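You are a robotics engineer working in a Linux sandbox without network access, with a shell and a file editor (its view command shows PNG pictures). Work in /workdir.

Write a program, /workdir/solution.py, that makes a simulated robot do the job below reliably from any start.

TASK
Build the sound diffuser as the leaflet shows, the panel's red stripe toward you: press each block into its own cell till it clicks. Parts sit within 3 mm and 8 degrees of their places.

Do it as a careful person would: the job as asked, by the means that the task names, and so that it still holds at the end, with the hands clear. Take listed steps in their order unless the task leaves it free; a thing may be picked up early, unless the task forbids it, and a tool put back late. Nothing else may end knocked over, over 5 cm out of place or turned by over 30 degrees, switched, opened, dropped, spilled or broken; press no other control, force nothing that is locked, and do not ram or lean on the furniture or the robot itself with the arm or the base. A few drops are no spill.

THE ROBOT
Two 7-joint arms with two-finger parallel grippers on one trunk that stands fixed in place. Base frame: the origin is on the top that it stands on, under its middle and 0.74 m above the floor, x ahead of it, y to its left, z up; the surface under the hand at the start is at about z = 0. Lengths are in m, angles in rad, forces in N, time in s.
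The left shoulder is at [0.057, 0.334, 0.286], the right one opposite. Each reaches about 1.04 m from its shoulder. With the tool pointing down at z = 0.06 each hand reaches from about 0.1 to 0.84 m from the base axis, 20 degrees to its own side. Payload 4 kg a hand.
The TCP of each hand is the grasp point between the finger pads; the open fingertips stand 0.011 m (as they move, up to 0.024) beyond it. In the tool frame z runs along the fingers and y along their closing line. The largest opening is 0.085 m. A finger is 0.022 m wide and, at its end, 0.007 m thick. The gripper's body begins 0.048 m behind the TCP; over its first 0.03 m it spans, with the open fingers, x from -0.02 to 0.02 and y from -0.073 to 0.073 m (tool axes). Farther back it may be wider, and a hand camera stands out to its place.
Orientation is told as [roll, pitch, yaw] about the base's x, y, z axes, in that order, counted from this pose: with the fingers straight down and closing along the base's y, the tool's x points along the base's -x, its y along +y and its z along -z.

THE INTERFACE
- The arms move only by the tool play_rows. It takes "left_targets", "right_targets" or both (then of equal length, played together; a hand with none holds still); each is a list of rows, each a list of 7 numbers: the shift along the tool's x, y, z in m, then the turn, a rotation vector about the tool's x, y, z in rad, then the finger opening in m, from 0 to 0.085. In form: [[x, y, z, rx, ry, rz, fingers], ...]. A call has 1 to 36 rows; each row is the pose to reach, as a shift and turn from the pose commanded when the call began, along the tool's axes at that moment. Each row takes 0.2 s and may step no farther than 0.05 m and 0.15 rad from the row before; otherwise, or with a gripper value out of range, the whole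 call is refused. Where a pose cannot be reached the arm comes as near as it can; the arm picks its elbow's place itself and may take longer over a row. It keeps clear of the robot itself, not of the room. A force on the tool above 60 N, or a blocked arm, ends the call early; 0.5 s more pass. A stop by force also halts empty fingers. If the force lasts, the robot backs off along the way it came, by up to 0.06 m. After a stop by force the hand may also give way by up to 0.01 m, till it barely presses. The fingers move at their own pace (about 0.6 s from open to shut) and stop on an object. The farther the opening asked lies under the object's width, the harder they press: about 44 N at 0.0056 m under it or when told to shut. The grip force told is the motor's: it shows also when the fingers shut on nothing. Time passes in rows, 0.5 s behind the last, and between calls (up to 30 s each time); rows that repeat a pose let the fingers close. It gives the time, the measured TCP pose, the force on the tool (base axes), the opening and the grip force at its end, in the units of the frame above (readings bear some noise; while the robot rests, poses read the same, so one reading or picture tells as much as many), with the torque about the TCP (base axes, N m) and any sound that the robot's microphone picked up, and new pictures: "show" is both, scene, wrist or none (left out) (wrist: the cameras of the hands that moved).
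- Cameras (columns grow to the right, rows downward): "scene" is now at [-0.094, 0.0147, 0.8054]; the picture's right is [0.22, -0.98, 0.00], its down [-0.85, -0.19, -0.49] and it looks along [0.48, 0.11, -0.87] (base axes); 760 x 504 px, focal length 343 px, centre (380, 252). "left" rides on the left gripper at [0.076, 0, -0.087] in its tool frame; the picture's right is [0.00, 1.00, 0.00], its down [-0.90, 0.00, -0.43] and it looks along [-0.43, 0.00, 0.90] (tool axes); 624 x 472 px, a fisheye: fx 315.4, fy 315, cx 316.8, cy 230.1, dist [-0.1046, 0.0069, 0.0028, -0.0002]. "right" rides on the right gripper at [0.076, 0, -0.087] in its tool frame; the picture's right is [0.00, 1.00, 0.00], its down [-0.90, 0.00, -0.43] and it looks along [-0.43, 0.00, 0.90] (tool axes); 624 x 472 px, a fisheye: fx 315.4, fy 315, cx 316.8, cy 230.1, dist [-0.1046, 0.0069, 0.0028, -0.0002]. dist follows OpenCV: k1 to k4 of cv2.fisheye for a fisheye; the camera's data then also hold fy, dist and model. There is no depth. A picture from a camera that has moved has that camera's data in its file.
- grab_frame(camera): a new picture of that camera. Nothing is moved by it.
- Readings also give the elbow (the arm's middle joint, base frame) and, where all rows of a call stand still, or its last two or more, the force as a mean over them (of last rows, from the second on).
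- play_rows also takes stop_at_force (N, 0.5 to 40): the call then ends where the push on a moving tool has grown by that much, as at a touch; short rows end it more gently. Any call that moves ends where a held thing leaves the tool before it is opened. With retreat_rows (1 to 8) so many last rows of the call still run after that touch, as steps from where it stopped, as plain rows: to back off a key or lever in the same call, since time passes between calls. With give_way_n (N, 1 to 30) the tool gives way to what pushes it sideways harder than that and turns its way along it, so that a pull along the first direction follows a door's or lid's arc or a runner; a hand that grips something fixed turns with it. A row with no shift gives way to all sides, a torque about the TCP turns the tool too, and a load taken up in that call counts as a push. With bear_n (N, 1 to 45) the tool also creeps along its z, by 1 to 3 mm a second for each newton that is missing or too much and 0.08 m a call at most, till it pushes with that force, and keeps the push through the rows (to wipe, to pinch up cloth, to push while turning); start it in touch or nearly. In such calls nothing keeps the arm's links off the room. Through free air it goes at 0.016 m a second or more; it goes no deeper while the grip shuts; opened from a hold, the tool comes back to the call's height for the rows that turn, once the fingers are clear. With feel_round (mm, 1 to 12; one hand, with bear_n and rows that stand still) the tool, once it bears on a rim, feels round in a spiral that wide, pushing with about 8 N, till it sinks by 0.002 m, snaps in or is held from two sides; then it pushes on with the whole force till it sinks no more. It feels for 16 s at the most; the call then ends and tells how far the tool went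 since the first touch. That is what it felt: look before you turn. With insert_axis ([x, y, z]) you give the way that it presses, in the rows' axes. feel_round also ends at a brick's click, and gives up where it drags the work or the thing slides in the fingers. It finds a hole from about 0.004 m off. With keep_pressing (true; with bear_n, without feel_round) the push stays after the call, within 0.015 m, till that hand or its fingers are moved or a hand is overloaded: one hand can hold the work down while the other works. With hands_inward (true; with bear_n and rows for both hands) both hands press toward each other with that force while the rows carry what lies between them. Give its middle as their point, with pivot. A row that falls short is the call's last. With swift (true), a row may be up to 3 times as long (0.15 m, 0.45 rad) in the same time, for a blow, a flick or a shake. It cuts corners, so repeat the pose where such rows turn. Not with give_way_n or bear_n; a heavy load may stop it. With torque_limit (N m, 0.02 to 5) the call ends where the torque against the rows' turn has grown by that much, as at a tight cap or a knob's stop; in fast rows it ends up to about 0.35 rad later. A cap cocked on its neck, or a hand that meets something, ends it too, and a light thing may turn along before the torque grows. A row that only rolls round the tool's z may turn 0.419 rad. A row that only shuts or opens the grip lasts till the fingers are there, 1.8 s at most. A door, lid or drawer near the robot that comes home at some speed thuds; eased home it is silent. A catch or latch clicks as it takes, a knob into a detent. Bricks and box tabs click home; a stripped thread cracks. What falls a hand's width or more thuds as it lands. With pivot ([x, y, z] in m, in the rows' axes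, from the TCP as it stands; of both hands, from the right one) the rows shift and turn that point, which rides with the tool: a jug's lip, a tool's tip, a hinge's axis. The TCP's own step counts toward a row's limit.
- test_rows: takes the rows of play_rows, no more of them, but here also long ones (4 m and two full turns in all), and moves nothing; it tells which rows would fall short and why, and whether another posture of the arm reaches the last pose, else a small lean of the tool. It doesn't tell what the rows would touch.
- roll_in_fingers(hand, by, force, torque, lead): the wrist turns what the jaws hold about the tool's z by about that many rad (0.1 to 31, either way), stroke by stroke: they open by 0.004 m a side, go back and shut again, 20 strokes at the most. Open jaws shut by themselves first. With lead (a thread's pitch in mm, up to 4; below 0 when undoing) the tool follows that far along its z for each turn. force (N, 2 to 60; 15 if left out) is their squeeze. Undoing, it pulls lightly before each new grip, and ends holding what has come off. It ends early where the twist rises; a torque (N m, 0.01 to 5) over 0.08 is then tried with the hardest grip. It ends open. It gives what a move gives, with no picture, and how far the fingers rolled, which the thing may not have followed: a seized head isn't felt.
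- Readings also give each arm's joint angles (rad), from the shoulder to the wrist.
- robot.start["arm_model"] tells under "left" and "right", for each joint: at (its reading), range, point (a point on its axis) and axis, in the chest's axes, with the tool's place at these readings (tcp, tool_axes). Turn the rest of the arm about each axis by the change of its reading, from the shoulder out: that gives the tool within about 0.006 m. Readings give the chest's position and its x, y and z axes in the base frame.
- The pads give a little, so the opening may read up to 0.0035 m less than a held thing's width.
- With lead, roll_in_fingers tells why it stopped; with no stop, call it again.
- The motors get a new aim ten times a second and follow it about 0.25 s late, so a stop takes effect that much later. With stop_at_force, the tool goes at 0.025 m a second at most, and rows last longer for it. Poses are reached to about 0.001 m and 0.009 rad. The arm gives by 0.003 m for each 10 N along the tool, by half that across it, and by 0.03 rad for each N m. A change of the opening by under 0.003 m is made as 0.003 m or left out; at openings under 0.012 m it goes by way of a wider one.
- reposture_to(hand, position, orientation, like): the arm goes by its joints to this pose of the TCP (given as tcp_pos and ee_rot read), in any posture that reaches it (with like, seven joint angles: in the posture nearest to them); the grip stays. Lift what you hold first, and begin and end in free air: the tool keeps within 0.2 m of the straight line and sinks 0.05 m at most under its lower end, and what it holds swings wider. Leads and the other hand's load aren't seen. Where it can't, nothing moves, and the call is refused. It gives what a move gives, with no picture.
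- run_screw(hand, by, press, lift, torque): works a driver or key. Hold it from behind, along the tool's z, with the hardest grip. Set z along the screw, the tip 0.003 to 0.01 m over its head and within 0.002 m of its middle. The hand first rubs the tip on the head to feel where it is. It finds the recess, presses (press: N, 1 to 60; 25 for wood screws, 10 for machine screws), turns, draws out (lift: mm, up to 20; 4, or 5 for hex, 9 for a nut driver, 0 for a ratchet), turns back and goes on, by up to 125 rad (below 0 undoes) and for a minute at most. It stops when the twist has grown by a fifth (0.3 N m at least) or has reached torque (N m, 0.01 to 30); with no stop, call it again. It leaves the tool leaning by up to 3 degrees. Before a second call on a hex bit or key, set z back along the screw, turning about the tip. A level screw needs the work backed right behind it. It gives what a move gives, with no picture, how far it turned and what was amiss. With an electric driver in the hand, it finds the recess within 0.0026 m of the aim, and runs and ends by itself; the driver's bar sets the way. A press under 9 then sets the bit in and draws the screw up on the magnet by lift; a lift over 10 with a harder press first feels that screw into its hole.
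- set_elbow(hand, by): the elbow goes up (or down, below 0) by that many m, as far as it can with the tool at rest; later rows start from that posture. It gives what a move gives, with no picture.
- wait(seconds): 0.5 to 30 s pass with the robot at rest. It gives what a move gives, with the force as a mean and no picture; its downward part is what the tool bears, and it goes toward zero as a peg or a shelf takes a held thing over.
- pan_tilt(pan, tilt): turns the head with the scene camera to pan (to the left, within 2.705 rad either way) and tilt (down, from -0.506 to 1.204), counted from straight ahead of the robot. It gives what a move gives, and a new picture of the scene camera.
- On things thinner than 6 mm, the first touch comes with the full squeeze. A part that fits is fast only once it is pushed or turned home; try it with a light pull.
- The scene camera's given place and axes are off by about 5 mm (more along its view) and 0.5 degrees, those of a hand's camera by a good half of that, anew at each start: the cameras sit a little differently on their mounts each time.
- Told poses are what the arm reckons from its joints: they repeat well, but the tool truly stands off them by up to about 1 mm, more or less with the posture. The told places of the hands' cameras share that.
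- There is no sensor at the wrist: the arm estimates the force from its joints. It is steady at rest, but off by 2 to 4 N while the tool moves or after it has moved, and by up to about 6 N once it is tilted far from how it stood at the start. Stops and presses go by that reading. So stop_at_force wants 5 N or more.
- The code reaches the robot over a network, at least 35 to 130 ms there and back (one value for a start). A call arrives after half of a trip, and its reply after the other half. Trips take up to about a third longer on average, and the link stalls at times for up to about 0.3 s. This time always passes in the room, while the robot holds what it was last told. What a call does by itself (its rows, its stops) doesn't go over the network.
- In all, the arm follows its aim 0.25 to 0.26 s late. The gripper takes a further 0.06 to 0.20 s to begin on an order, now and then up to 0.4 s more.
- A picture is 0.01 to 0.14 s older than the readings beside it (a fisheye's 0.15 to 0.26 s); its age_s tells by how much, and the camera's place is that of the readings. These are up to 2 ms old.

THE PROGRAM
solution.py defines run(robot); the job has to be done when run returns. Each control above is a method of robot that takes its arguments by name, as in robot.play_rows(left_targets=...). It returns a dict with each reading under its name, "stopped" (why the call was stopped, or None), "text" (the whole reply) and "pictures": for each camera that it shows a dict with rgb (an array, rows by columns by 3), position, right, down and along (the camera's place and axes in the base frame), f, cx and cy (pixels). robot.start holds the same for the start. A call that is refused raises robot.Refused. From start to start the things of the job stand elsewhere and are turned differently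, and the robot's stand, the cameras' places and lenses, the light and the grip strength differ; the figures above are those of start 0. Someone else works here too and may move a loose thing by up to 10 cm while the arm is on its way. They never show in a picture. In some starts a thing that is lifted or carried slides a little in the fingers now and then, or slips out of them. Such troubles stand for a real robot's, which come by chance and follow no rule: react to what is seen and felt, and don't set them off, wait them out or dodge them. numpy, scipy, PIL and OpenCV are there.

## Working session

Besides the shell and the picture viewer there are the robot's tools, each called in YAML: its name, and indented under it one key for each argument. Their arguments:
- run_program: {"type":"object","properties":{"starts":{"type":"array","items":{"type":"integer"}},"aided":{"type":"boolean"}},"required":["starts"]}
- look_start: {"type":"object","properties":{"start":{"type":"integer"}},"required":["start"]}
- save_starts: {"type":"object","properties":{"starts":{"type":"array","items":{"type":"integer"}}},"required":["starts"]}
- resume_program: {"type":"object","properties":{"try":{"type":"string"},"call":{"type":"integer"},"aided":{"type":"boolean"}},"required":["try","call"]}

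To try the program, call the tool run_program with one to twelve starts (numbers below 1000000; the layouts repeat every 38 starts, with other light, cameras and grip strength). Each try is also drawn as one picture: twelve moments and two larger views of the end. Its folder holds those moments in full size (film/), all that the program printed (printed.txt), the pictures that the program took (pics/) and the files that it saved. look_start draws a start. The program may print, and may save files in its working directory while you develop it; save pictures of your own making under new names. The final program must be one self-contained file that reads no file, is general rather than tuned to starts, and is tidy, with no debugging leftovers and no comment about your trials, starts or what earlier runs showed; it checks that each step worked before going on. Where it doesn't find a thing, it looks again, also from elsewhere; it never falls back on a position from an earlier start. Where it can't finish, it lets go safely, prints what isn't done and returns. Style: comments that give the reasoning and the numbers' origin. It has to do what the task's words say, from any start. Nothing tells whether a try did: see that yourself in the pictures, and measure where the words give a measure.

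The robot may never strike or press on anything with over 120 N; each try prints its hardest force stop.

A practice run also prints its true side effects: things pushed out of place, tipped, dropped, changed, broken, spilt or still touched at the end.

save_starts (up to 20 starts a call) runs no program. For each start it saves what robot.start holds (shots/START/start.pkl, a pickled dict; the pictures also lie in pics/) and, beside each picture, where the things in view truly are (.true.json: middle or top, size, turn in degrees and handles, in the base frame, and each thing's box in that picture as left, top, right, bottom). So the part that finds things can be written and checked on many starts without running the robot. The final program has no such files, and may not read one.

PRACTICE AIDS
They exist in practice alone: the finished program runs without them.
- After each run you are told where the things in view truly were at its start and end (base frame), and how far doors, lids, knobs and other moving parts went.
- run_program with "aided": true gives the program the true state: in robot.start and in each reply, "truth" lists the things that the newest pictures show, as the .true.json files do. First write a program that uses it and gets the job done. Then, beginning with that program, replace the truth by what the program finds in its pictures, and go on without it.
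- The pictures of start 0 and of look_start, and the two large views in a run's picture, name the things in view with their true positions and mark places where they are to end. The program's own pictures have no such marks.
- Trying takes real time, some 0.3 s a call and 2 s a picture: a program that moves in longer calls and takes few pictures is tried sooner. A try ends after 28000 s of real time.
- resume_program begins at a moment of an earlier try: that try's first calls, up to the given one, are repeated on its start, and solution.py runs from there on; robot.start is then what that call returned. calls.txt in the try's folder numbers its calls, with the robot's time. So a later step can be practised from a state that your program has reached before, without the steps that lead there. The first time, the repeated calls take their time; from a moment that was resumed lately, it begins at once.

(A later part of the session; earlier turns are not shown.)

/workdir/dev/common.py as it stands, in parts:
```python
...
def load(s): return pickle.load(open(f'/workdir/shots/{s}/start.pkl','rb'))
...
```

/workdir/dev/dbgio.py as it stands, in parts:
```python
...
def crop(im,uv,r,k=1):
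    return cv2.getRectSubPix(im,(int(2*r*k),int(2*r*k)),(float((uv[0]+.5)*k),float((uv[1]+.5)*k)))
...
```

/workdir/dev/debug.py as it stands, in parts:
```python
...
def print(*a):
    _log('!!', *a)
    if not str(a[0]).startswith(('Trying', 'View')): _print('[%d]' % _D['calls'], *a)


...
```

run_program:
  starts: [71,72,73,74,75,76]

```text
start 71: the program ran to its end; ended at 1537 s after 739 calls; force stops 0; side effects: none; picture: runs/016_start71/film.png
truly, at the start (base frame, m): white diffuser block middle [0.121, 0.026, 0.024], turned -157.0 degrees; white diffuser block middle [0.305, 0.218, 0.015], turned -11.0 degrees; white diffuser block middle [0.262, 0.004, 0.024], turned 159.0 degrees; white diffuser block middle [0.683, 0.002, 0.024], turned -117.0 degrees; white diffuser block middle [0.57, 0.18, 0.015], turned -152.0 degrees; yellow diffuser block middle [0.599, 0.028, 0.028], turned -157.0 degrees; yellow diffuser block middle [0.183, -0.009, 0.028], turned -88.0 degrees; yellow diffuser block middle [0.167, 0.106, 0.028], turned 119.0 degrees; yellow diffuser block middle [0.756, 0.118, 0.028], turned -14.0 degrees; teal diffuser block middle [0.086, 0.154, 0.025], turned 90.0 degrees; teal diffuser block middle [0.638, 0.184, 0.019], turned 42.0 degrees; teal diffuser block middle [0.81, 0.025, 0.019], turned 117.0 degrees; teal diffuser block middle [0.606, -0.146, 0.028], turned -106.0 degrees; brown diffuser block middle [0.073, -0.165, 0.024], turned -95.0 degrees; brown diffuser block middle [0.19, -0.159, 0.027], turned -90.0 degrees; brown diffuser block middle [0.666, -0.1, 0.062], turned -179.0 degrees
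truly, at the end (base frame, m): white diffuser block middle [0.42, -0.072, 0.042], turned -180.0 degrees; white diffuser block middle [0.377, 0.053, 0.042], turned 0.0 degrees; white diffuser block middle [0.336, 0.011, 0.042], turned -180.0 degrees; white diffuser block middle [0.462, -0.03, 0.042], turned -89.0 degrees; yellow diffuser block middle [0.504, -0.072, 0.055], turned 90.0 degrees; yellow diffuser block middle [0.335, 0.053, 0.055], turned -90.0 degrees; yellow diffuser block middle [0.42, 0.012, 0.055], turned -180.0 degrees; yellow diffuser block middle [0.378, -0.031, 0.055], turned 90.0 degrees; teal diffuser block middle [0.378, -0.073, 0.067], turned 91.0 degrees; teal diffuser block middle [0.503, 0.054, 0.067], turned 90.0 degrees; teal diffuser block middle [0.462, 0.012, 0.067], turned 0.0 degrees; teal diffuser block middle [0.336, -0.031, 0.067], turned 0.0 degrees; brown diffuser block middle [0.419, 0.054, 0.08], turned 90.0 degrees; brown diffuser block middle [0.462, -0.072, 0.08], turned 0.0 degrees; brown diffuser block middle [0.504, -0.03, 0.08], turned 179.0 degrees; brown diffuser block middle [0.378, 0.011, 0.08], turned 0.0 degrees
Trying again: no brown block is in sight and in reach
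Trying again: the fingers did not shut on the brown block's faces
Done: every block is pressed home in its cell.

start 72: the program ran to its end; ended at 1463 s after 670 calls; force stops 0; side effects: none; picture: runs/016_start72/film.png
truly, at the start (base frame, m): white diffuser block middle [0.246, 0.071, 0.024], turned -148.0 degrees; white diffuser block middle [0.104, 0.012, 0.024], turned -31.0 degrees; white diffuser block middle [0.184, 0.141, 0.021], turned 111.0 degrees; white diffuser block middle [0.78, 0.14, 0.02], turned 38.0 degrees; white diffuser block middle [0.865, 0.029, 0.015], turned 179.0 degrees; yellow diffuser block middle [0.731, -0.039, 0.028], turned 62.0 degrees; yellow diffuser block middle [0.121, 0.162, 0.023], turned 59.0 degrees; yellow diffuser block middle [0.281, 0.173, 0.019], turned 172.0 degrees; yellow diffuser block middle [0.633, 0.015, 0.028], turned -77.0 degrees; teal diffuser block middle [0.206, -0.002, 0.028], turned -120.0 degrees; teal diffuser block middle [0.552, 0.16, 0.024], turned 90.0 degrees; teal diffuser block middle [0.668, 0.102, 0.028], turned 78.0 degrees; teal diffuser block middle [0.474, -0.169, 0.025], turned -90.0 degrees; brown diffuser block middle [0.043, -0.139, 0.019], turned 49.0 degrees; brown diffuser block middle [0.164, -0.141, 0.028], turned -90.0 degrees; brown diffuser block middle [0.595, -0.093, 0.028], turned -39.0 degrees
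truly, at the end (base frame, m): white diffuser block middle [0.336, 0.01, 0.042], turned 180.0 degrees; white diffuser block middle [0.462, -0.031, 0.042], turned 0.0 degrees; white diffuser block middle [0.378, 0.053, 0.042], turned 90.0 degrees; white diffuser block middle [0.42, -0.073, 0.042], turned -91.0 degrees; white diffuser block middle [0.504, 0.011, 0.042], turned 180.0 degrees; yellow diffuser block middle [0.504, -0.073, 0.055], turned 90.0 degrees; yellow diffuser block middle [0.42, 0.011, 0.055], turned 90.0 degrees; yellow diffuser block middle [0.378, -0.031, 0.055], turned -180.0 degrees; yellow diffuser block middle [0.336, 0.052, 0.055], turned 89.0 degrees; teal diffuser block middle [0.336, -0.032, 0.067], turned 90.0 degrees; teal diffuser block middle [0.504, 0.053, 0.067], turned 90.0 degrees; teal diffuser block middle [0.462, 0.011, 0.067], turned 90.0 degrees; teal diffuser block middle [0.378, -0.073, 0.067], turned 90.0 degrees; brown diffuser block middle [0.378, 0.011, 0.08], turned 0.0 degrees; brown diffuser block middle [0.42, 0.053, 0.08], turned 90.0 degrees; brown diffuser block middle [0.504, -0.031, 0.08], turned -90.0 degrees
Trying again: the block slipped out of the fingers
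Trying again: no teal block is in sight and in reach
Trying again: the block slipped out of the fingers
Trying again: the block slipped out of the fingers
Trying again: the block slipped out of the fingers
Trying again: the block slipped out of the fingers
Done: every block is pressed home in its cell.

start 73: the program ran to its end; ended at 1701 s after 777 calls; force stops 0; side effects: none; picture: runs/016_start73/film.png
truly, at the start (base frame, m): white diffuser block middle [0.223, 0.245, 0.015], turned 49.0 degrees; white diffuser block middle [0.306, 0.127, 0.024], turned -116.0 degrees; white diffuser block middle [0.25, 0.061, 0.024], turned 151.0 degrees; white diffuser block middle [0.827, 0.011, 0.015], turned -119.0 degrees; white diffuser block middle [0.609, 0.095, 0.024], turned -23.0 degrees; yellow diffuser block middle [0.674, 0.15, 0.025], turned 90.0 degrees; yellow diffuser block middle [0.14, -0.014, 0.028], turned -39.0 degrees; yellow diffuser block middle [0.243, -0.01, 0.037], turned -180.0 degrees; yellow diffuser block middle [0.796, 0.13, 0.024], turned 25.0 degrees; teal diffuser block middle [0.104, 0.053, 0.028], turned -172.0 degrees; teal diffuser block middle [0.751, -0.012, 0.028], turned -40.0 degrees; teal diffuser block middle [0.568, 0.175, 0.019], turned -7.0 degrees; teal diffuser block middle [0.46, -0.179, 0.019], turned 91.0 degrees; brown diffuser block middle [0.105, -0.1, 0.062], turned -180.0 degrees; brown diffuser block middle [0.264, -0.083, 0.028], turned -85.0 degrees; brown diffuser block middle [0.666, -0.1, 0.062], turned -179.0 degrees
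truly, at the end (base frame, m): white diffuser block middle [0.42, -0.073, 0.042], turned 90.0 degrees; white diffuser block middle [0.377, 0.053, 0.042], turned -90.0 degrees; white diffuser block middle [0.335, 0.011, 0.042], turned 180.0 degrees; white diffuser block middle [0.461, -0.031, 0.042], turned -180.0 degrees; white diffuser block middle [0.503, 0.011, 0.042], turned 0.0 degrees; yellow diffuser block middle [0.419, 0.011, 0.055], turned 90.0 degrees; yellow diffuser block middle [0.377, -0.031, 0.055], turned -89.0 degrees; yellow diffuser block middle [0.335, 0.053, 0.055], turned -180.0 degrees; yellow diffuser block middle [0.504, -0.073, 0.055], turned 0.0 degrees; teal diffuser block middle [0.378, -0.073, 0.067], turned -91.0 degrees; teal diffuser block middle [0.461, 0.011, 0.067], turned 90.0 degrees; teal diffuser block middle [0.503, 0.053, 0.067], turned -180.0 degrees; teal diffuser block middle [0.335, -0.031, 0.067], turned 0.0 degrees; brown diffuser block middle [0.377, 0.011, 0.08], turned -179.0 degrees; brown diffuser block middle [0.419, 0.053, 0.08], turned 0.0 degrees; brown diffuser block middle [0.503, -0.031, 0.08], turned -179.0 degrees
Trying again: the fingers did not shut on the white block's faces
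Trying again: no way for the right arm
Done: every block is pressed home in its cell.

start 74: the program ran to its end; ended at 1388 s after 651 calls; force stops 0; side effects: none; picture: runs/016_start74/film.png
truly, at the start (base frame, m): white diffuser block middle [0.065, 0.142, 0.02], turned -128.0 degrees; white diffuser block middle [0.316, 0.176, 0.015], turned 23.0 degrees; white diffuser block middle [0.171, 0.075, 0.024], turned 153.0 degrees; white diffuser block middle [0.644, -0.01, 0.024], turned -168.0 degrees; white diffuser block middle [0.729, -0.006, 0.024], turned -153.0 degrees; yellow diffuser block middle [0.795, 0.091, 0.024], turned 0.0 degrees; yellow diffuser block middle [0.102, 0.068, 0.028], turned -60.0 degrees; yellow diffuser block middle [0.177, 0.165, 0.019], turned -169.0 degrees; yellow diffuser block middle [0.707, 0.163, 0.019], turned 172.0 degrees; teal diffuser block middle [0.219, -0.018, 0.028], turned -89.0 degrees; teal diffuser block middle [0.603, 0.145, 0.025], turned 90.0 degrees; teal diffuser block middle [0.834, -0.053, 0.019], turned -177.0 degrees; teal diffuser block middle [0.431, -0.189, 0.019], turned -92.0 degrees; brown diffuser block middle [0.105, -0.1, 0.062], turned -180.0 degrees; brown diffuser block middle [0.155, -0.163, 0.025], turned -90.0 degrees; brown diffuser block middle [0.601, -0.078, 0.028], turned -119.0 degrees
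truly, at the end (base frame, m): white diffuser block middle [0.42, -0.075, 0.042], turned -90.0 degrees; white diffuser block middle [0.378, 0.051, 0.042], turned 0.0 degrees; white diffuser block middle [0.336, 0.009, 0.042], turned 180.0 degrees; white diffuser block middle [0.504, 0.009, 0.042], turned -180.0 degrees; white diffuser block middle [0.462, -0.033, 0.042], turned 180.0 degrees; yellow diffuser block middle [0.336, 0.051, 0.055], turned -90.0 degrees; yellow diffuser block middle [0.504, -0.075, 0.055], turned 180.0 degrees; yellow diffuser block middle [0.42, 0.009, 0.055], turned 0.0 degrees; yellow diffuser block middle [0.378, -0.033, 0.055], turned -90.0 degrees; teal diffuser block middle [0.504, 0.051, 0.067], turned 90.0 degrees; teal diffuser block middle [0.462, 0.009, 0.067], turned 90.0 degrees; teal diffuser block middle [0.378, -0.075, 0.067], turned -90.0 degrees; teal diffuser block middle [0.336, -0.033, 0.067], turned -1.0 degrees; brown diffuser block middle [0.378, 0.009, 0.08], turned 180.0 degrees; brown diffuser block middle [0.462, -0.075, 0.08], turned 90.0 degrees; brown diffuser block middle [0.504, -0.033, 0.08], turned 180.0 degrees
Trying again: the block slipped out of the fingers
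Trying again: the block slipped out of the fingers
Trying again: the block slipped out of the fingers
Trying again: the block slipped out of the fingers
Trying again: the block slipped out of the fingers
Trying again: the block did not click
Trying again: the block slipped out of the fingers
Done: every block is pressed home in its cell.

start 75: the program ran to its end; ended at 1536 s after 702 calls; force stops 0; side effects: none; picture: runs/016_start75/film.png
truly, at the start (base frame, m): white diffuser block middle [0.373, 0.128, 0.024], turned 69.0 degrees; white diffuser block middle [0.113, 0.145, 0.02], turned -177.0 degrees; white diffuser block middle [0.37, 0.192, 0.015], turned -172.0 degrees; white diffuser block middle [0.63, 0.138, 0.022], turned -52.0 degrees; white diffuser block middle [0.755, 0.143, 0.021], turned 105.0 degrees; yellow diffuser block middle [0.816, -0.05, 0.019], turned -78.0 degrees; yellow diffuser block middle [0.093, 0.076, 0.028], turned -174.0 degrees; yellow diffuser block middle [0.22, 0.117, 0.028], turned 29.0 degrees; yellow diffuser block middle [0.696, 0.033, 0.028], turned -67.0 degrees; teal diffuser block middle [0.18, 0.033, 0.028], turned -120.0 degrees; teal diffuser block middle [0.605, 0.031, 0.028], turned -110.0 degrees; teal diffuser block middle [0.75, -0.038, 0.028], turned -47.0 degrees; teal diffuser block middle [0.365, -0.167, 0.026], turned -90.0 degrees; brown diffuser block middle [0.105, -0.1, 0.062], turned 180.0 degrees; brown diffuser block middle [0.158, -0.133, 0.028], turned -111.0 degrees; brown diffuser block middle [0.666, -0.1, 0.062], turned -179.0 degrees
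truly, at the end (base frame, m): white diffuser block middle [0.335, 0.011, 0.042], turned 90.0 degrees; white diffuser block middle [0.419, -0.073, 0.042], turned -180.0 degrees; white diffuser block middle [0.377, 0.053, 0.042], turned 180.0 degrees; white diffuser block middle [0.503, 0.011, 0.042], turned -89.0 degrees; white diffuser block middle [0.461, -0.031, 0.042], turned 90.0 degrees; yellow diffuser block middle [0.377, -0.031, 0.055], turned 180.0 degrees; yellow diffuser block middle [0.335, 0.053, 0.055], turned -1.0 degrees; yellow diffuser block middle [0.503, -0.073, 0.055], turned -180.0 degrees; yellow diffuser block middle [0.419, 0.011, 0.055], turned 90.0 degrees; teal diffuser block middle [0.335, -0.031, 0.067], turned 90.0 degrees; teal diffuser block middle [0.377, -0.073, 0.067], turned 90.0 degrees; teal diffuser block middle [0.461, 0.011, 0.067], turned 90.0 degrees; teal diffuser block middle [0.503, 0.053, 0.067], turned -180.0 degrees; brown diffuser block middle [0.377, 0.011, 0.08], turned 180.0 degrees; brown diffuser block middle [0.419, 0.053, 0.08], turned -91.0 degrees; brown diffuser block middle [0.503, -0.031, 0.08], turned -180.0 degrees
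Trying again: the fingers did not shut on the yellow block's faces
Trying again: the fingers did not shut on the yellow block's faces
Trying again: the block did not click, so it is upside down
Trying again: the block did not click, so it is upside down
Done: every block is pressed home in its cell.

start 76: the program ran to its end; ended at 1644 s after 771 calls; force stops 0; side effects: none; picture: runs/016_start76/film.png
truly, at the start (base frame, m): white diffuser block middle [0.258, 0.112, 0.024], turned -48.0 degrees; white diffuser block middle [0.207, 0.014, 0.024], turned 20.0 degrees; white diffuser block middle [0.241, 0.221, 0.015], turned -117.0 degrees; white diffuser block middle [0.612, 0.07, 0.024], turned -168.0 degrees; white diffuser block middle [0.728, 0.126, 0.024], turned -16.0 degrees; yellow diffuser block middle [0.812, -0.028, 0.019], turned 123.0 degrees; yellow diffuser block middle [0.064, 0.122, 0.027], turned 180.0 degrees; yellow diffuser block middle [0.116, 0.06, 0.028], turned 86.0 degrees; yellow diffuser block middle [0.6, 0.173, 0.019], turned -171.0 degrees; teal diffuser block middle [0.367, 0.151, 0.025], turned 90.0 degrees; teal diffuser block middle [0.74, 0.014, 0.028], turned -2.0 degrees; teal diffuser block middle [0.532, 0.143, 0.026], turned 90.0 degrees; teal diffuser block middle [0.445, -0.148, 0.028], turned -86.0 degrees; brown diffuser block middle [0.105, -0.1, 0.062], turned 180.0 degrees; brown diffuser block middle [0.166, -0.119, 0.028], turned -102.0 degrees; brown diffuser block middle [0.666, -0.1, 0.062], turned -179.0 degrees
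truly, at the end (base frame, m): white diffuser block middle [0.38, 0.054, 0.042], turned -90.0 degrees; white diffuser block middle [0.338, 0.012, 0.042], turned 0.0 degrees; white diffuser block middle [0.464, -0.03, 0.042], turned -90.0 degrees; white diffuser block middle [0.506, 0.012, 0.042], turned 180.0 degrees; white diffuser block middle [0.422, -0.072, 0.042], turned 0.0 degrees; yellow diffuser block middle [0.506, -0.072, 0.055], turned 0.0 degrees; yellow diffuser block middle [0.338, 0.054, 0.055], turned -90.0 degrees; yellow diffuser block middle [0.38, -0.03, 0.055], turned -91.0 degrees; yellow diffuser block middle [0.422, 0.012, 0.055], turned 0.0 degrees; teal diffuser block middle [0.338, -0.03, 0.067], turned 0.0 degrees; teal diffuser block middle [0.506, 0.054, 0.067], turned 90.0 degrees; teal diffuser block middle [0.464, 0.012, 0.067], turned -90.0 degrees; teal diffuser block middle [0.38, -0.072, 0.067], turned 89.0 degrees; brown diffuser block middle [0.38, 0.012, 0.08], turned 179.0 degrees; brown diffuser block middle [0.422, 0.054, 0.08], turned -90.0 degrees; brown diffuser block middle [0.506, -0.03, 0.08], turned 180.0 degrees
Trying again: the block slipped out of the fingers
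Trying again: the block did not click, so it is upside down
Trying again: the block slipped out of the fingers
Trying again: the block slipped out of the fingers
Trying again: the block did not click, so it is upside down
Trying again: the block slipped out of the fingers
Trying again: the block slipped out of the fingers
Trying again: the block slipped out of the fingers
Done: every block is pressed home in its cell.
```

```bash
cd /workdir && cmp solution.py dev/core.py && echo same; ls runs | tail -8; ls runs/016_start71 runs/016_start71/film
```

```text
same
015_start69
015_start70
016_start71
016_start72
016_start73
016_start74
016_start75
016_start76
runs/016_start71:
calls.txt
film
film.png
pics
printed.txt
solution.py

runs/016_start71/film:
00_0s.png
01_37s.png
02_80s.png
03_195s.png
04_270s.png
05_378s.png
06_523s.png
07_725s.png
08_948s.png
09_1174s.png
10_1379s.png
11_1537s.png
```

View /workdir/runs/016_start71/film.png

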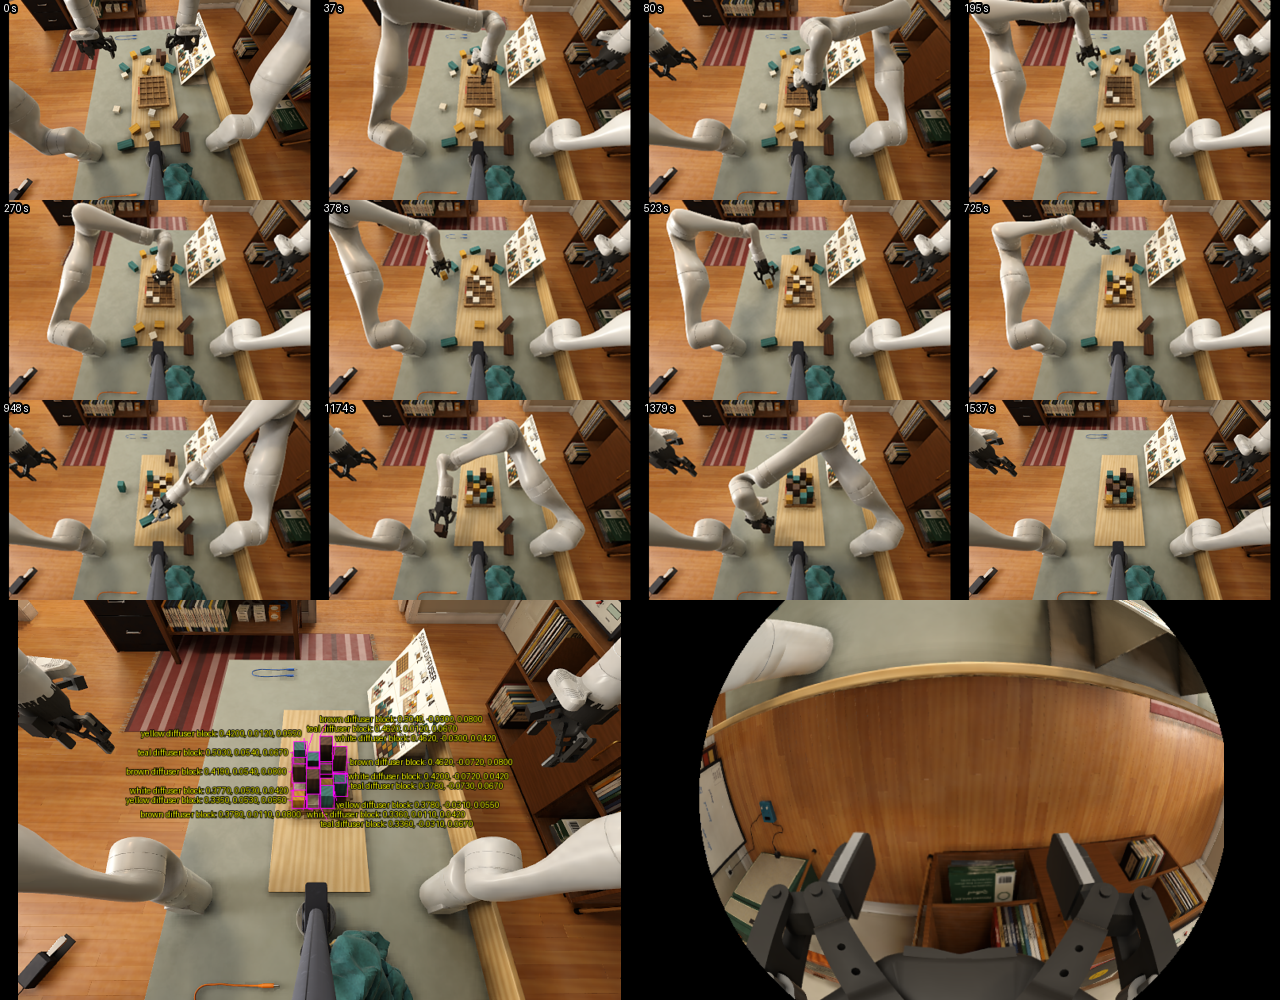

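```bash
cd /workdir && python - <<'E'
from PIL import Image
import glob
ims=[]
for s in range(71,77):
    f=sorted(glob.glob(f'runs/016_start{s}/film/*.png'))[-1]
    im=Image.open(f).convert('RGB'); print(s,f,im.size, len(glob.glob(f'runs/016_start{s}/pics/*.png')))
    w,h=im.size
    ims.append(im.crop((int(w*.33),int(h*.15),int(w*.72),int(h*.78))).resize((444,476),Image.LANCZOS))
S=Image.new('RGB',(444*3,476*2))
for i,im in enumerate(ims): S.paste(im,(444*(i%3),476*(i//3)))
S.save('dev/ends016.jpg',quality=90)
E
ls start0/pics; ls runs/016_start74/pics | tail -5; sed -n '/^def run/,$p' solution.py
```

```text
71 runs/016_start71/film/11_1537s.png (640, 400) 147
72 runs/016_start72/film/11_1463s.png (640, 400) 132
73 runs/016_start73/film/11_1701s.png (640, 400) 149
74 runs/016_start74/film/11_1388s.png (640, 400) 127
75 runs/016_start75/film/11_1536s.png (640, 400) 141
76 runs/016_start76/film/11_1644s.png (640, 400) 154
000_left.json
000_left.png
000_right.json
000_right.png
000_scene.json
000_scene.png
682_left.png
689_left.json
689_left.png
696_left.json
696_left.png
def run(robot):
    """Build the diffuser; whatever happens, end with the hands empty and clear."""
    builder = Builder(robot)
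    try:
        builder.build()
    except (Failed, robot.Refused) as error:
        print("Stopped:", error)
    builder.finish()
```

View /workdir/dev/ends016.jpg

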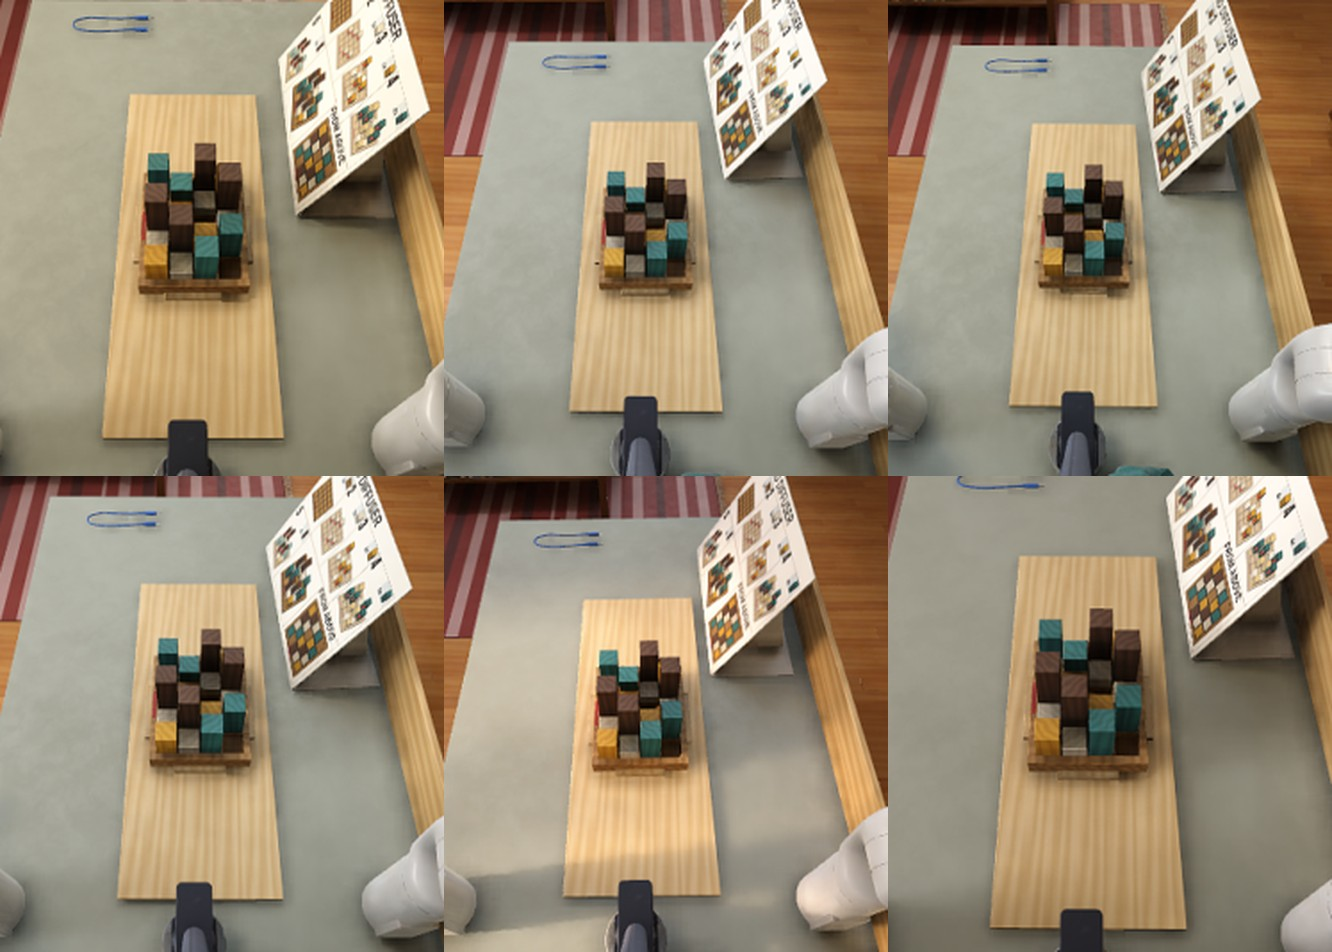

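View /workdir/start0/pics/000_scene.png

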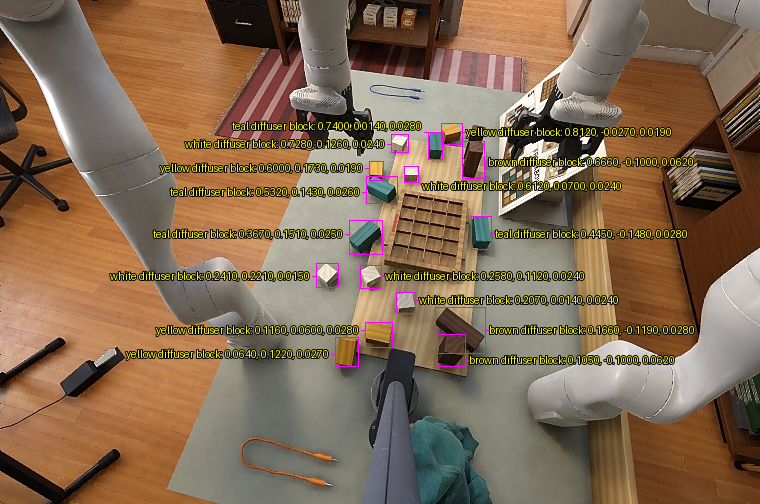

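```bash
cd /workdir && python - <<'E'
import glob,json,collections
c=collections.Counter()
for f in glob.glob('shots/*/pics/*.true.json')[:200]:
    d=json.load(open(f))
    items=d if isinstance(d,list) else d.get('things',d)
    for t in (items if isinstance(items,list) else items.values()):
        c[t.get('name') if isinstance(t,dict) else str(t)[:40]]+=1
print(c)
E
for s in 71 72 73 74 75 76; do echo $s $(grep -c snap runs/016_start$s/calls.txt); done; head -5 runs/016_start71/calls.txt | cut -c1-200; grep -n "class Builder" solution.py; sed -n '/    def finish/,/^def run/p' solution.py
```

```text
Counter({'white diffuser block': 570, 'yellow diffuser block': 456, 'teal diffuser block': 456, 'brown diffuser block': 342})
71 0
72 0
73 0
74 0
75 0
76 0
1 3.5 s play_rows
2 4.2 s play_rows
3 5.0 s play_rows
4 11.6 s reposture_to
5 15.1 s play_rows
1368:class Builder:
    def finish(self):
        """Leave the hands empty and clear, and tell what is not done."""
        for arm in self.arms:
            try:
                self.free(arm)
                self.park(arm)
            except (Failed, self.robot.Refused) as error:
                print(f"The {arm.name} arm is not clear:", error)
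        missing = Counter(COUNT) - Counter(self.bench.seated.values() if self.bench else [])
        if missing:
            print("Not done. Blocks still to press in:", dict(missing))
        else:
            print("Done: every block is pressed home in its cell.")


def run(robot):
```

run_program:
  starts: [77,78,79,80,81,82]

```text
start 77: the program ran to its end; ended at 41 s after 19 calls; force stops 0; side effects: none; picture: runs/017_start77/film.png
truly, at the start (base frame, m): white diffuser block middle [0.131, 0.044, 0.024], turned -63.0 degrees; white diffuser block middle [0.212, 0.059, 0.024], turned 93.0 degrees; white diffuser block middle [0.377, 0.142, 0.021], turned -15.0 degrees; white diffuser block middle [0.603, 0.146, 0.02], turned -117.0 degrees; white diffuser block middle [0.61, 0.054, 0.024], turned -99.0 degrees; yellow diffuser block middle [0.755, 0.164, 0.019], turned 137.0 degrees; yellow diffuser block middle [0.054, 0.15, 0.019], turned -162.0 degrees; yellow diffuser block middle [0.271, 0.164, 0.019], turned -167.0 degrees; yellow diffuser block middle [0.825, 0.062, 0.019], turned 50.0 degrees; teal diffuser block middle [0.174, 0.135, 0.027], turned 90.0 degrees; teal diffuser block middle [0.513, 0.17, 0.024], turned 90.0 degrees; teal diffuser block middle [0.754, 0.03, 0.028], turned -17.0 degrees; teal diffuser block middle [0.593, -0.131, 0.028], turned -144.0 degrees; brown diffuser block middle [0.115, -0.16, 0.026], turned -90.0 degrees; brown diffuser block middle [0.214, -0.085, 0.028], turned -81.0 degrees; brown diffuser block middle [0.593, -0.063, 0.028], turned -104.0 degrees
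truly, at the end (base frame, m): white diffuser block middle [0.131, 0.044, 0.024], turned -63.0 degrees; white diffuser block middle [0.212, 0.059, 0.024], turned 93.0 degrees; white diffuser block middle [0.377, 0.142, 0.021], turned -15.0 degrees; white diffuser block middle [0.603, 0.146, 0.02], turned -117.0 degrees; white diffuser block middle [0.61, 0.054, 0.024], turned -99.0 degrees; yellow diffuser block middle [0.755, 0.164, 0.019], turned 137.0 degrees; yellow diffuser block middle [0.054, 0.15, 0.019], turned -162.0 degrees; yellow diffuser block middle [0.271, 0.164, 0.019], turned -167.0 degrees; yellow diffuser block middle [0.825, 0.062, 0.019], turned 50.0 degrees; teal diffuser block middle [0.174, 0.135, 0.027], turned 90.0 degrees; teal diffuser block middle [0.513, 0.17, 0.024], turned 90.0 degrees; teal diffuser block middle [0.754, 0.03, 0.028], turned -17.0 degrees; teal diffuser block middle [0.593, -0.131, 0.028], turned -144.0 degrees; brown diffuser block middle [0.115, -0.16, 0.026], turned -90.0 degrees; brown diffuser block middle [0.214, -0.085, 0.028], turned -81.0 degrees; brown diffuser block middle [0.593, -0.063, 0.028], turned -104.0 degrees
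View left out: no way for the left arm
View left out: no way for the left arm
View left out: no way for the left arm
View left out: no way for the left arm
View left out: no way for the left arm
View left out: no way for the left arm
Stopped: the panel's cells could not be measured
Not done. Blocks still to press in: {'white': 5, 'yellow': 4, 'teal': 4, 'brown': 4}

start 78: the program ran to its end; ended at 1229 s after 536 calls; force stops 0; side effects: none; picture: runs/017_start78/film.png
truly, at the start (base frame, m): white diffuser block middle [0.156, 0.234, 0.015], turned -1.0 degrees; white diffuser block middle [0.145, 0.017, 0.024], turned 95.0 degrees; white diffuser block middle [0.348, 0.191, 0.015], turned -172.0 degrees; white diffuser block middle [0.83, 0.052, 0.015], turned -174.0 degrees; white diffuser block middle [0.813, -0.02, 0.015], turned -55.0 degrees; yellow diffuser block middle [0.812, 0.123, 0.019], turned -121.0 degrees; yellow diffuser block middle [0.103, 0.072, 0.028], turned -51.0 degrees; yellow diffuser block middle [0.179, 0.171, 0.019], turned 92.0 degrees; yellow diffuser block middle [0.624, 0.049, 0.028], turned -155.0 degrees; teal diffuser block middle [0.299, 0.141, 0.025], turned 90.0 degrees; teal diffuser block middle [0.576, 0.181, 0.019], turned -38.0 degrees; teal diffuser block middle [0.653, 0.155, 0.019], turned -176.0 degrees; teal diffuser block middle [0.597, -0.1, 0.049], turned -178.0 degrees; brown diffuser block middle [0.105, -0.1, 0.062], turned 180.0 degrees; brown diffuser block middle [0.232, -0.099, 0.028], turned -91.0 degrees; brown diffuser block middle [0.666, -0.1, 0.062], turned -179.0 degrees
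truly, at the end (base frame, m): white diffuser block middle [0.335, 0.013, 0.042], turned 0.0 degrees; white diffuser block middle [0.419, -0.072, 0.042], turned 90.0 degrees; white diffuser block middle [0.378, 0.054, 0.042], turned 180.0 degrees; white diffuser block middle [0.461, -0.03, 0.042], turned -180.0 degrees; yellow diffuser block middle [0.503, -0.072, 0.055], turned 90.0 degrees; yellow diffuser block middle [0.419, 0.012, 0.055], turned 90.0 degrees; yellow diffuser block middle [0.377, -0.03, 0.055], turned 90.0 degrees; yellow diffuser block middle [0.335, 0.055, 0.055], turned 90.0 degrees; teal diffuser block middle [0.377, -0.072, 0.067], turned 0.0 degrees; teal diffuser block middle [0.335, -0.029, 0.067], turned -90.0 degrees; teal diffuser block middle [0.504, 0.054, 0.067], turned 180.0 degrees; teal diffuser block middle [0.461, 0.012, 0.067], turned 180.0 degrees; brown diffuser block middle [0.377, 0.012, 0.08], turned 179.0 degrees; brown diffuser block middle [0.42, 0.054, 0.08], turned 0.0 degrees; brown diffuser block middle [0.503, -0.03, 0.08], turned 180.0 degrees; brown diffuser block middle [0.461, -0.072, 0.08], turned 179.0 degrees
Done: every block is pressed home in its cell.

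start 79: the program ran to its end; ended at 1524 s after 712 calls; force stops 0; side effects: none; picture: runs/017_start79/film.png
truly, at the start (base frame, m): white diffuser block middle [0.155, 0.059, 0.024], turned 93.0 degrees; white diffuser block middle [0.156, 0.005, 0.024], turned -11.0 degrees; white diffuser block middle [0.261, 0.187, 0.015], turned 9.0 degrees; white diffuser block middle [0.575, 0.002, 0.024], turned -8.0 degrees; white diffuser block middle [0.593, 0.279, 0.015], turned -22.0 degrees; yellow diffuser block middle [0.778, 0.164, 0.019], turned -53.0 degrees; yellow diffuser block middle [0.186, 0.162, 0.024], turned 139.0 degrees; yellow diffuser block middle [0.228, 0.048, 0.028], turned 160.0 degrees; yellow diffuser block middle [0.672, 0.051, 0.028], turned 5.0 degrees; teal diffuser block middle [0.031, 0.136, 0.019], turned -84.0 degrees; teal diffuser block middle [0.568, 0.155, 0.019], turned -174.0 degrees; teal diffuser block middle [0.74, 0.045, 0.028], turned -22.0 degrees; teal diffuser block middle [0.429, -0.149, 0.028], turned -87.0 degrees; brown diffuser block middle [0.105, -0.1, 0.062], turned -180.0 degrees; brown diffuser block middle [0.218, -0.052, 0.028], turned -65.0 degrees; brown diffuser block middle [0.666, -0.1, 0.062], turned -179.0 degrees
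truly, at the end (base frame, m): white diffuser block middle [0.42, -0.073, 0.042], turned 90.0 degrees; white diffuser block middle [0.462, -0.031, 0.042], turned 0.0 degrees; white diffuser block middle [0.336, 0.012, 0.042], turned -1.0 degrees; white diffuser block middle [0.504, 0.011, 0.042], turned 0.0 degrees; white diffuser block middle [0.378, 0.054, 0.042], turned -1.0 degrees; yellow diffuser block middle [0.42, 0.011, 0.055], turned 90.0 degrees; yellow diffuser block middle [0.378, -0.03, 0.055], turned -1.0 degrees; yellow diffuser block middle [0.336, 0.054, 0.055], turned -90.0 degrees; yellow diffuser block middle [0.504, -0.073, 0.055], turned 0.0 degrees; teal diffuser block middle [0.336, -0.03, 0.067], turned -90.0 degrees; teal diffuser block middle [0.504, 0.053, 0.067], turned 90.0 degrees; teal diffuser block middle [0.462, 0.011, 0.067], turned 0.0 degrees; teal diffuser block middle [0.378, -0.072, 0.067], turned -1.0 degrees; brown diffuser block middle [0.378, 0.012, 0.08], turned 180.0 degrees; brown diffuser block middle [0.462, -0.073, 0.08], turned 90.0 degrees; brown diffuser block middle [0.504, -0.031, 0.08], turned 180.0 degrees
Trying again: the fingers did not shut on the white block's faces
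Trying again: the block did not click, so it is upside down
Trying again: the block slipped out of the fingers
Trying again: the block slipped out of the fingers
Trying again: the block slipped out of the fingers
Trying again: the block slipped out of the fingers
Done: every block is pressed home in its cell.

start 80: the program ran to its end; ended at 1354 s after 631 calls; force stops 0; side effects: none; picture: runs/017_start80/film.png
truly, at the start (base frame, m): white diffuser block middle [0.175, -0.018, 0.024], turned 65.0 degrees; white diffuser block middle [0.31, 0.146, 0.02], turned 97.0 degrees; white diffuser block middle [0.052, 0.185, 0.015], turned 175.0 degrees; white diffuser block middle [0.615, 0.146, 0.021], turned 134.0 degrees; white diffuser block middle [0.677, -0.012, 0.024], turned 101.0 degrees; yellow diffuser block middle [0.572, 0.058, 0.028], turned -96.0 degrees; yellow diffuser block middle [0.103, 0.035, 0.028], turned 77.0 degrees; yellow diffuser block middle [0.243, -0.01, 0.037], turned -180.0 degrees; yellow diffuser block middle [0.795, 0.159, 0.019], turned 127.0 degrees; teal diffuser block middle [0.19, 0.161, 0.024], turned 90.0 degrees; teal diffuser block middle [0.8, -0.018, 0.024], turned 0.0 degrees; teal diffuser block middle [0.529, 0.126, 0.028], turned 109.0 degrees; teal diffuser block middle [0.348, -0.187, 0.019], turned 116.0 degrees; brown diffuser block middle [0.105, -0.1, 0.062], turned -180.0 degrees; brown diffuser block middle [0.182, -0.133, 0.028], turned -87.0 degrees; brown diffuser block middle [0.633, -0.086, 0.028], turned -115.0 degrees
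truly, at the end (base frame, m): white diffuser block middle [0.42, -0.073, 0.042], turned 90.0 degrees; white diffuser block middle [0.377, 0.053, 0.042], turned 90.0 degrees; white diffuser block middle [0.335, 0.011, 0.042], turned 180.0 degrees; white diffuser block middle [0.503, 0.011, 0.042], turned 91.0 degrees; white diffuser block middle [0.462, -0.031, 0.042], turned 90.0 degrees; yellow diffuser block middle [0.504, -0.073, 0.055], turned 91.0 degrees; yellow diffuser block middle [0.378, -0.031, 0.055], turned -89.0 degrees; yellow diffuser block middle [0.335, 0.053, 0.055], turned -180.0 degrees; yellow diffuser block middle [0.419, 0.011, 0.055], turned 90.0 degrees; teal diffuser block middle [0.336, -0.031, 0.067], turned 0.0 degrees; teal diffuser block middle [0.461, 0.011, 0.067], turned 0.0 degrees; teal diffuser block middle [0.378, -0.073, 0.067], turned 90.0 degrees; teal diffuser block middle [0.503, 0.053, 0.067], turned 91.0 degrees; brown diffuser block middle [0.377, 0.011, 0.08], turned 180.0 degrees; brown diffuser block middle [0.419, 0.053, 0.08], turned -89.0 degrees; brown diffuser block middle [0.504, -0.031, 0.08], turned 180.0 degrees
Trying again: the block slipped out of the fingers
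Trying again: the block slipped out of the fingers
Done: every block is pressed home in its cell.

start 81: the program ran to its end; ended at 247 s after 77 calls; force stops 0; side effects: none; picture: runs/017_start81/film.png
truly, at the start (base frame, m): white diffuser block middle [0.301, 0.137, 0.022], turned -57.0 degrees; white diffuser block middle [0.2, 0.145, 0.02], turned 21.0 degrees; white diffuser block middle [0.26, 0.053, 0.024], turned -33.0 degrees; white diffuser block middle [0.561, 0.143, 0.02], turned 84.0 degrees; white diffuser block middle [0.778, 0.064, 0.022], turned 112.0 degrees; yellow diffuser block middle [0.703, 0.055, 0.028], turned 46.0 degrees; yellow diffuser block middle [0.101, 0.172, 0.019], turned -175.0 degrees; yellow diffuser block middle [0.141, 0.003, 0.028], turned 125.0 degrees; yellow diffuser block middle [0.578, 0.082, 0.028], turned -23.0 degrees; teal diffuser block middle [0.032, 0.127, 0.024], turned 180.0 degrees; teal diffuser block middle [0.627, 0.16, 0.024], turned 90.0 degrees; teal diffuser block middle [0.707, 0.155, 0.023], turned 96.0 degrees; teal diffuser block middle [0.597, -0.1, 0.049], turned -178.0 degrees; brown diffuser block middle [0.102, -0.117, 0.028], turned -165.0 degrees; brown diffuser block middle [0.194, -0.108, 0.028], turned -87.0 degrees; brown diffuser block middle [0.677, -0.07, 0.028], turned 12.0 degrees
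truly, at the end (base frame, m): white diffuser block middle [0.301, 0.137, 0.022], turned -57.0 degrees; white diffuser block middle [0.2, 0.145, 0.02], turned 21.0 degrees; white diffuser block middle [0.26, 0.053, 0.024], turned -33.0 degrees; white diffuser block middle [0.561, 0.143, 0.02], turned 84.0 degrees; white diffuser block middle [0.778, 0.064, 0.022], turned 112.0 degrees; yellow diffuser block middle [0.703, 0.055, 0.028], turned 46.0 degrees; yellow diffuser block middle [0.101, 0.172, 0.019], turned -175.0 degrees; yellow diffuser block middle [0.141, 0.003, 0.028], turned 125.0 degrees; yellow diffuser block middle [0.578, 0.082, 0.028], turned -23.0 degrees; teal diffuser block middle [0.032, 0.127, 0.024], turned 180.0 degrees; teal diffuser block middle [0.627, 0.16, 0.024], turned 90.0 degrees; teal diffuser block middle [0.707, 0.155, 0.023], turned 96.0 degrees; teal diffuser block middle [0.597, -0.1, 0.049], turned -178.0 degrees; brown diffuser block middle [0.102, -0.117, 0.028], turned -165.0 degrees; brown diffuser block middle [0.194, -0.108, 0.028], turned -87.0 degrees; brown diffuser block middle [0.677, -0.07, 0.028], turned 12.0 degrees
View left out: no way for the right arm
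Stopped: the leaflet could not be read
Not done. Blocks still to press in: {'white': 5, 'yellow': 4, 'teal': 4, 'brown': 4}

start 82: the program ran to its end; ended at 1482 s after 689 calls; force stops 0; side effects: none; picture: runs/017_start82/film.png
truly, at the start (base frame, m): white diffuser block middle [0.095, 0.04, 0.024], turned 165.0 degrees; white diffuser block middle [0.24, -0.018, 0.024], turned 89.0 degrees; white diffuser block middle [0.282, 0.271, 0.015], turned 88.0 degrees; white diffuser block middle [0.778, -0.035, 0.022], turned -12.0 degrees; white diffuser block middle [0.678, 0.108, 0.024], turned -125.0 degrees; yellow diffuser block middle [0.801, 0.152, 0.019], turned 10.0 degrees; yellow diffuser block middle [0.253, 0.176, 0.019], turned 179.0 degrees; yellow diffuser block middle [0.26, 0.051, 0.028], turned -63.0 degrees; yellow diffuser block middle [0.669, 0.032, 0.028], turned -156.0 degrees; teal diffuser block middle [0.097, 0.178, 0.019], turned 123.0 degrees; teal diffuser block middle [0.501, 0.154, 0.025], turned 90.0 degrees; teal diffuser block middle [0.816, 0.082, 0.019], turned -101.0 degrees; teal diffuser block middle [0.482, -0.198, 0.019], turned -157.0 degrees; brown diffuser block middle [0.09, -0.146, 0.028], turned -93.0 degrees; brown diffuser block middle [0.163, -0.132, 0.028], turned -85.0 degrees; brown diffuser block middle [0.659, -0.089, 0.028], turned -74.0 degrees
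truly, at the end (base frame, m): white diffuser block middle [0.421, -0.072, 0.042], turned 180.0 degrees; white diffuser block middle [0.337, 0.011, 0.042], turned 90.0 degrees; white diffuser block middle [0.379, 0.053, 0.042], turned 90.0 degrees; white diffuser block middle [0.463, -0.03, 0.042], turned 91.0 degrees; yellow diffuser block middle [0.505, -0.072, 0.055], turned 90.0 degrees; yellow diffuser block middle [0.337, 0.053, 0.055], turned 91.0 degrees; yellow diffuser block middle [0.379, -0.031, 0.055], turned 91.0 degrees; yellow diffuser block middle [0.421, 0.012, 0.055], turned 91.0 degrees; teal diffuser block middle [0.463, 0.012, 0.067], turned 90.0 degrees; teal diffuser block middle [0.505, 0.054, 0.067], turned -90.0 degrees; teal diffuser block middle [0.379, -0.073, 0.067], turned -179.0 degrees; teal diffuser block middle [0.337, -0.031, 0.067], turned 91.0 degrees; brown diffuser block middle [0.505, -0.03, 0.08], turned 0.0 degrees; brown diffuser block middle [0.379, 0.011, 0.08], turned -90.0 degrees; brown diffuser block middle [0.463, -0.072, 0.08], turned 89.0 degrees; brown diffuser block middle [0.421, 0.054, 0.08], turned 180.0 degrees
Trying again: the white block is no longer there
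Trying again: the block slipped out of the fingers
Trying again: the fingers did not shut on the yellow block's faces
Trying again: the block did not click, so it is upside down
Trying again: the block slipped out of the fingers
Trying again: the block slipped out of the fingers
Done: every block is pressed home in its cell.
```

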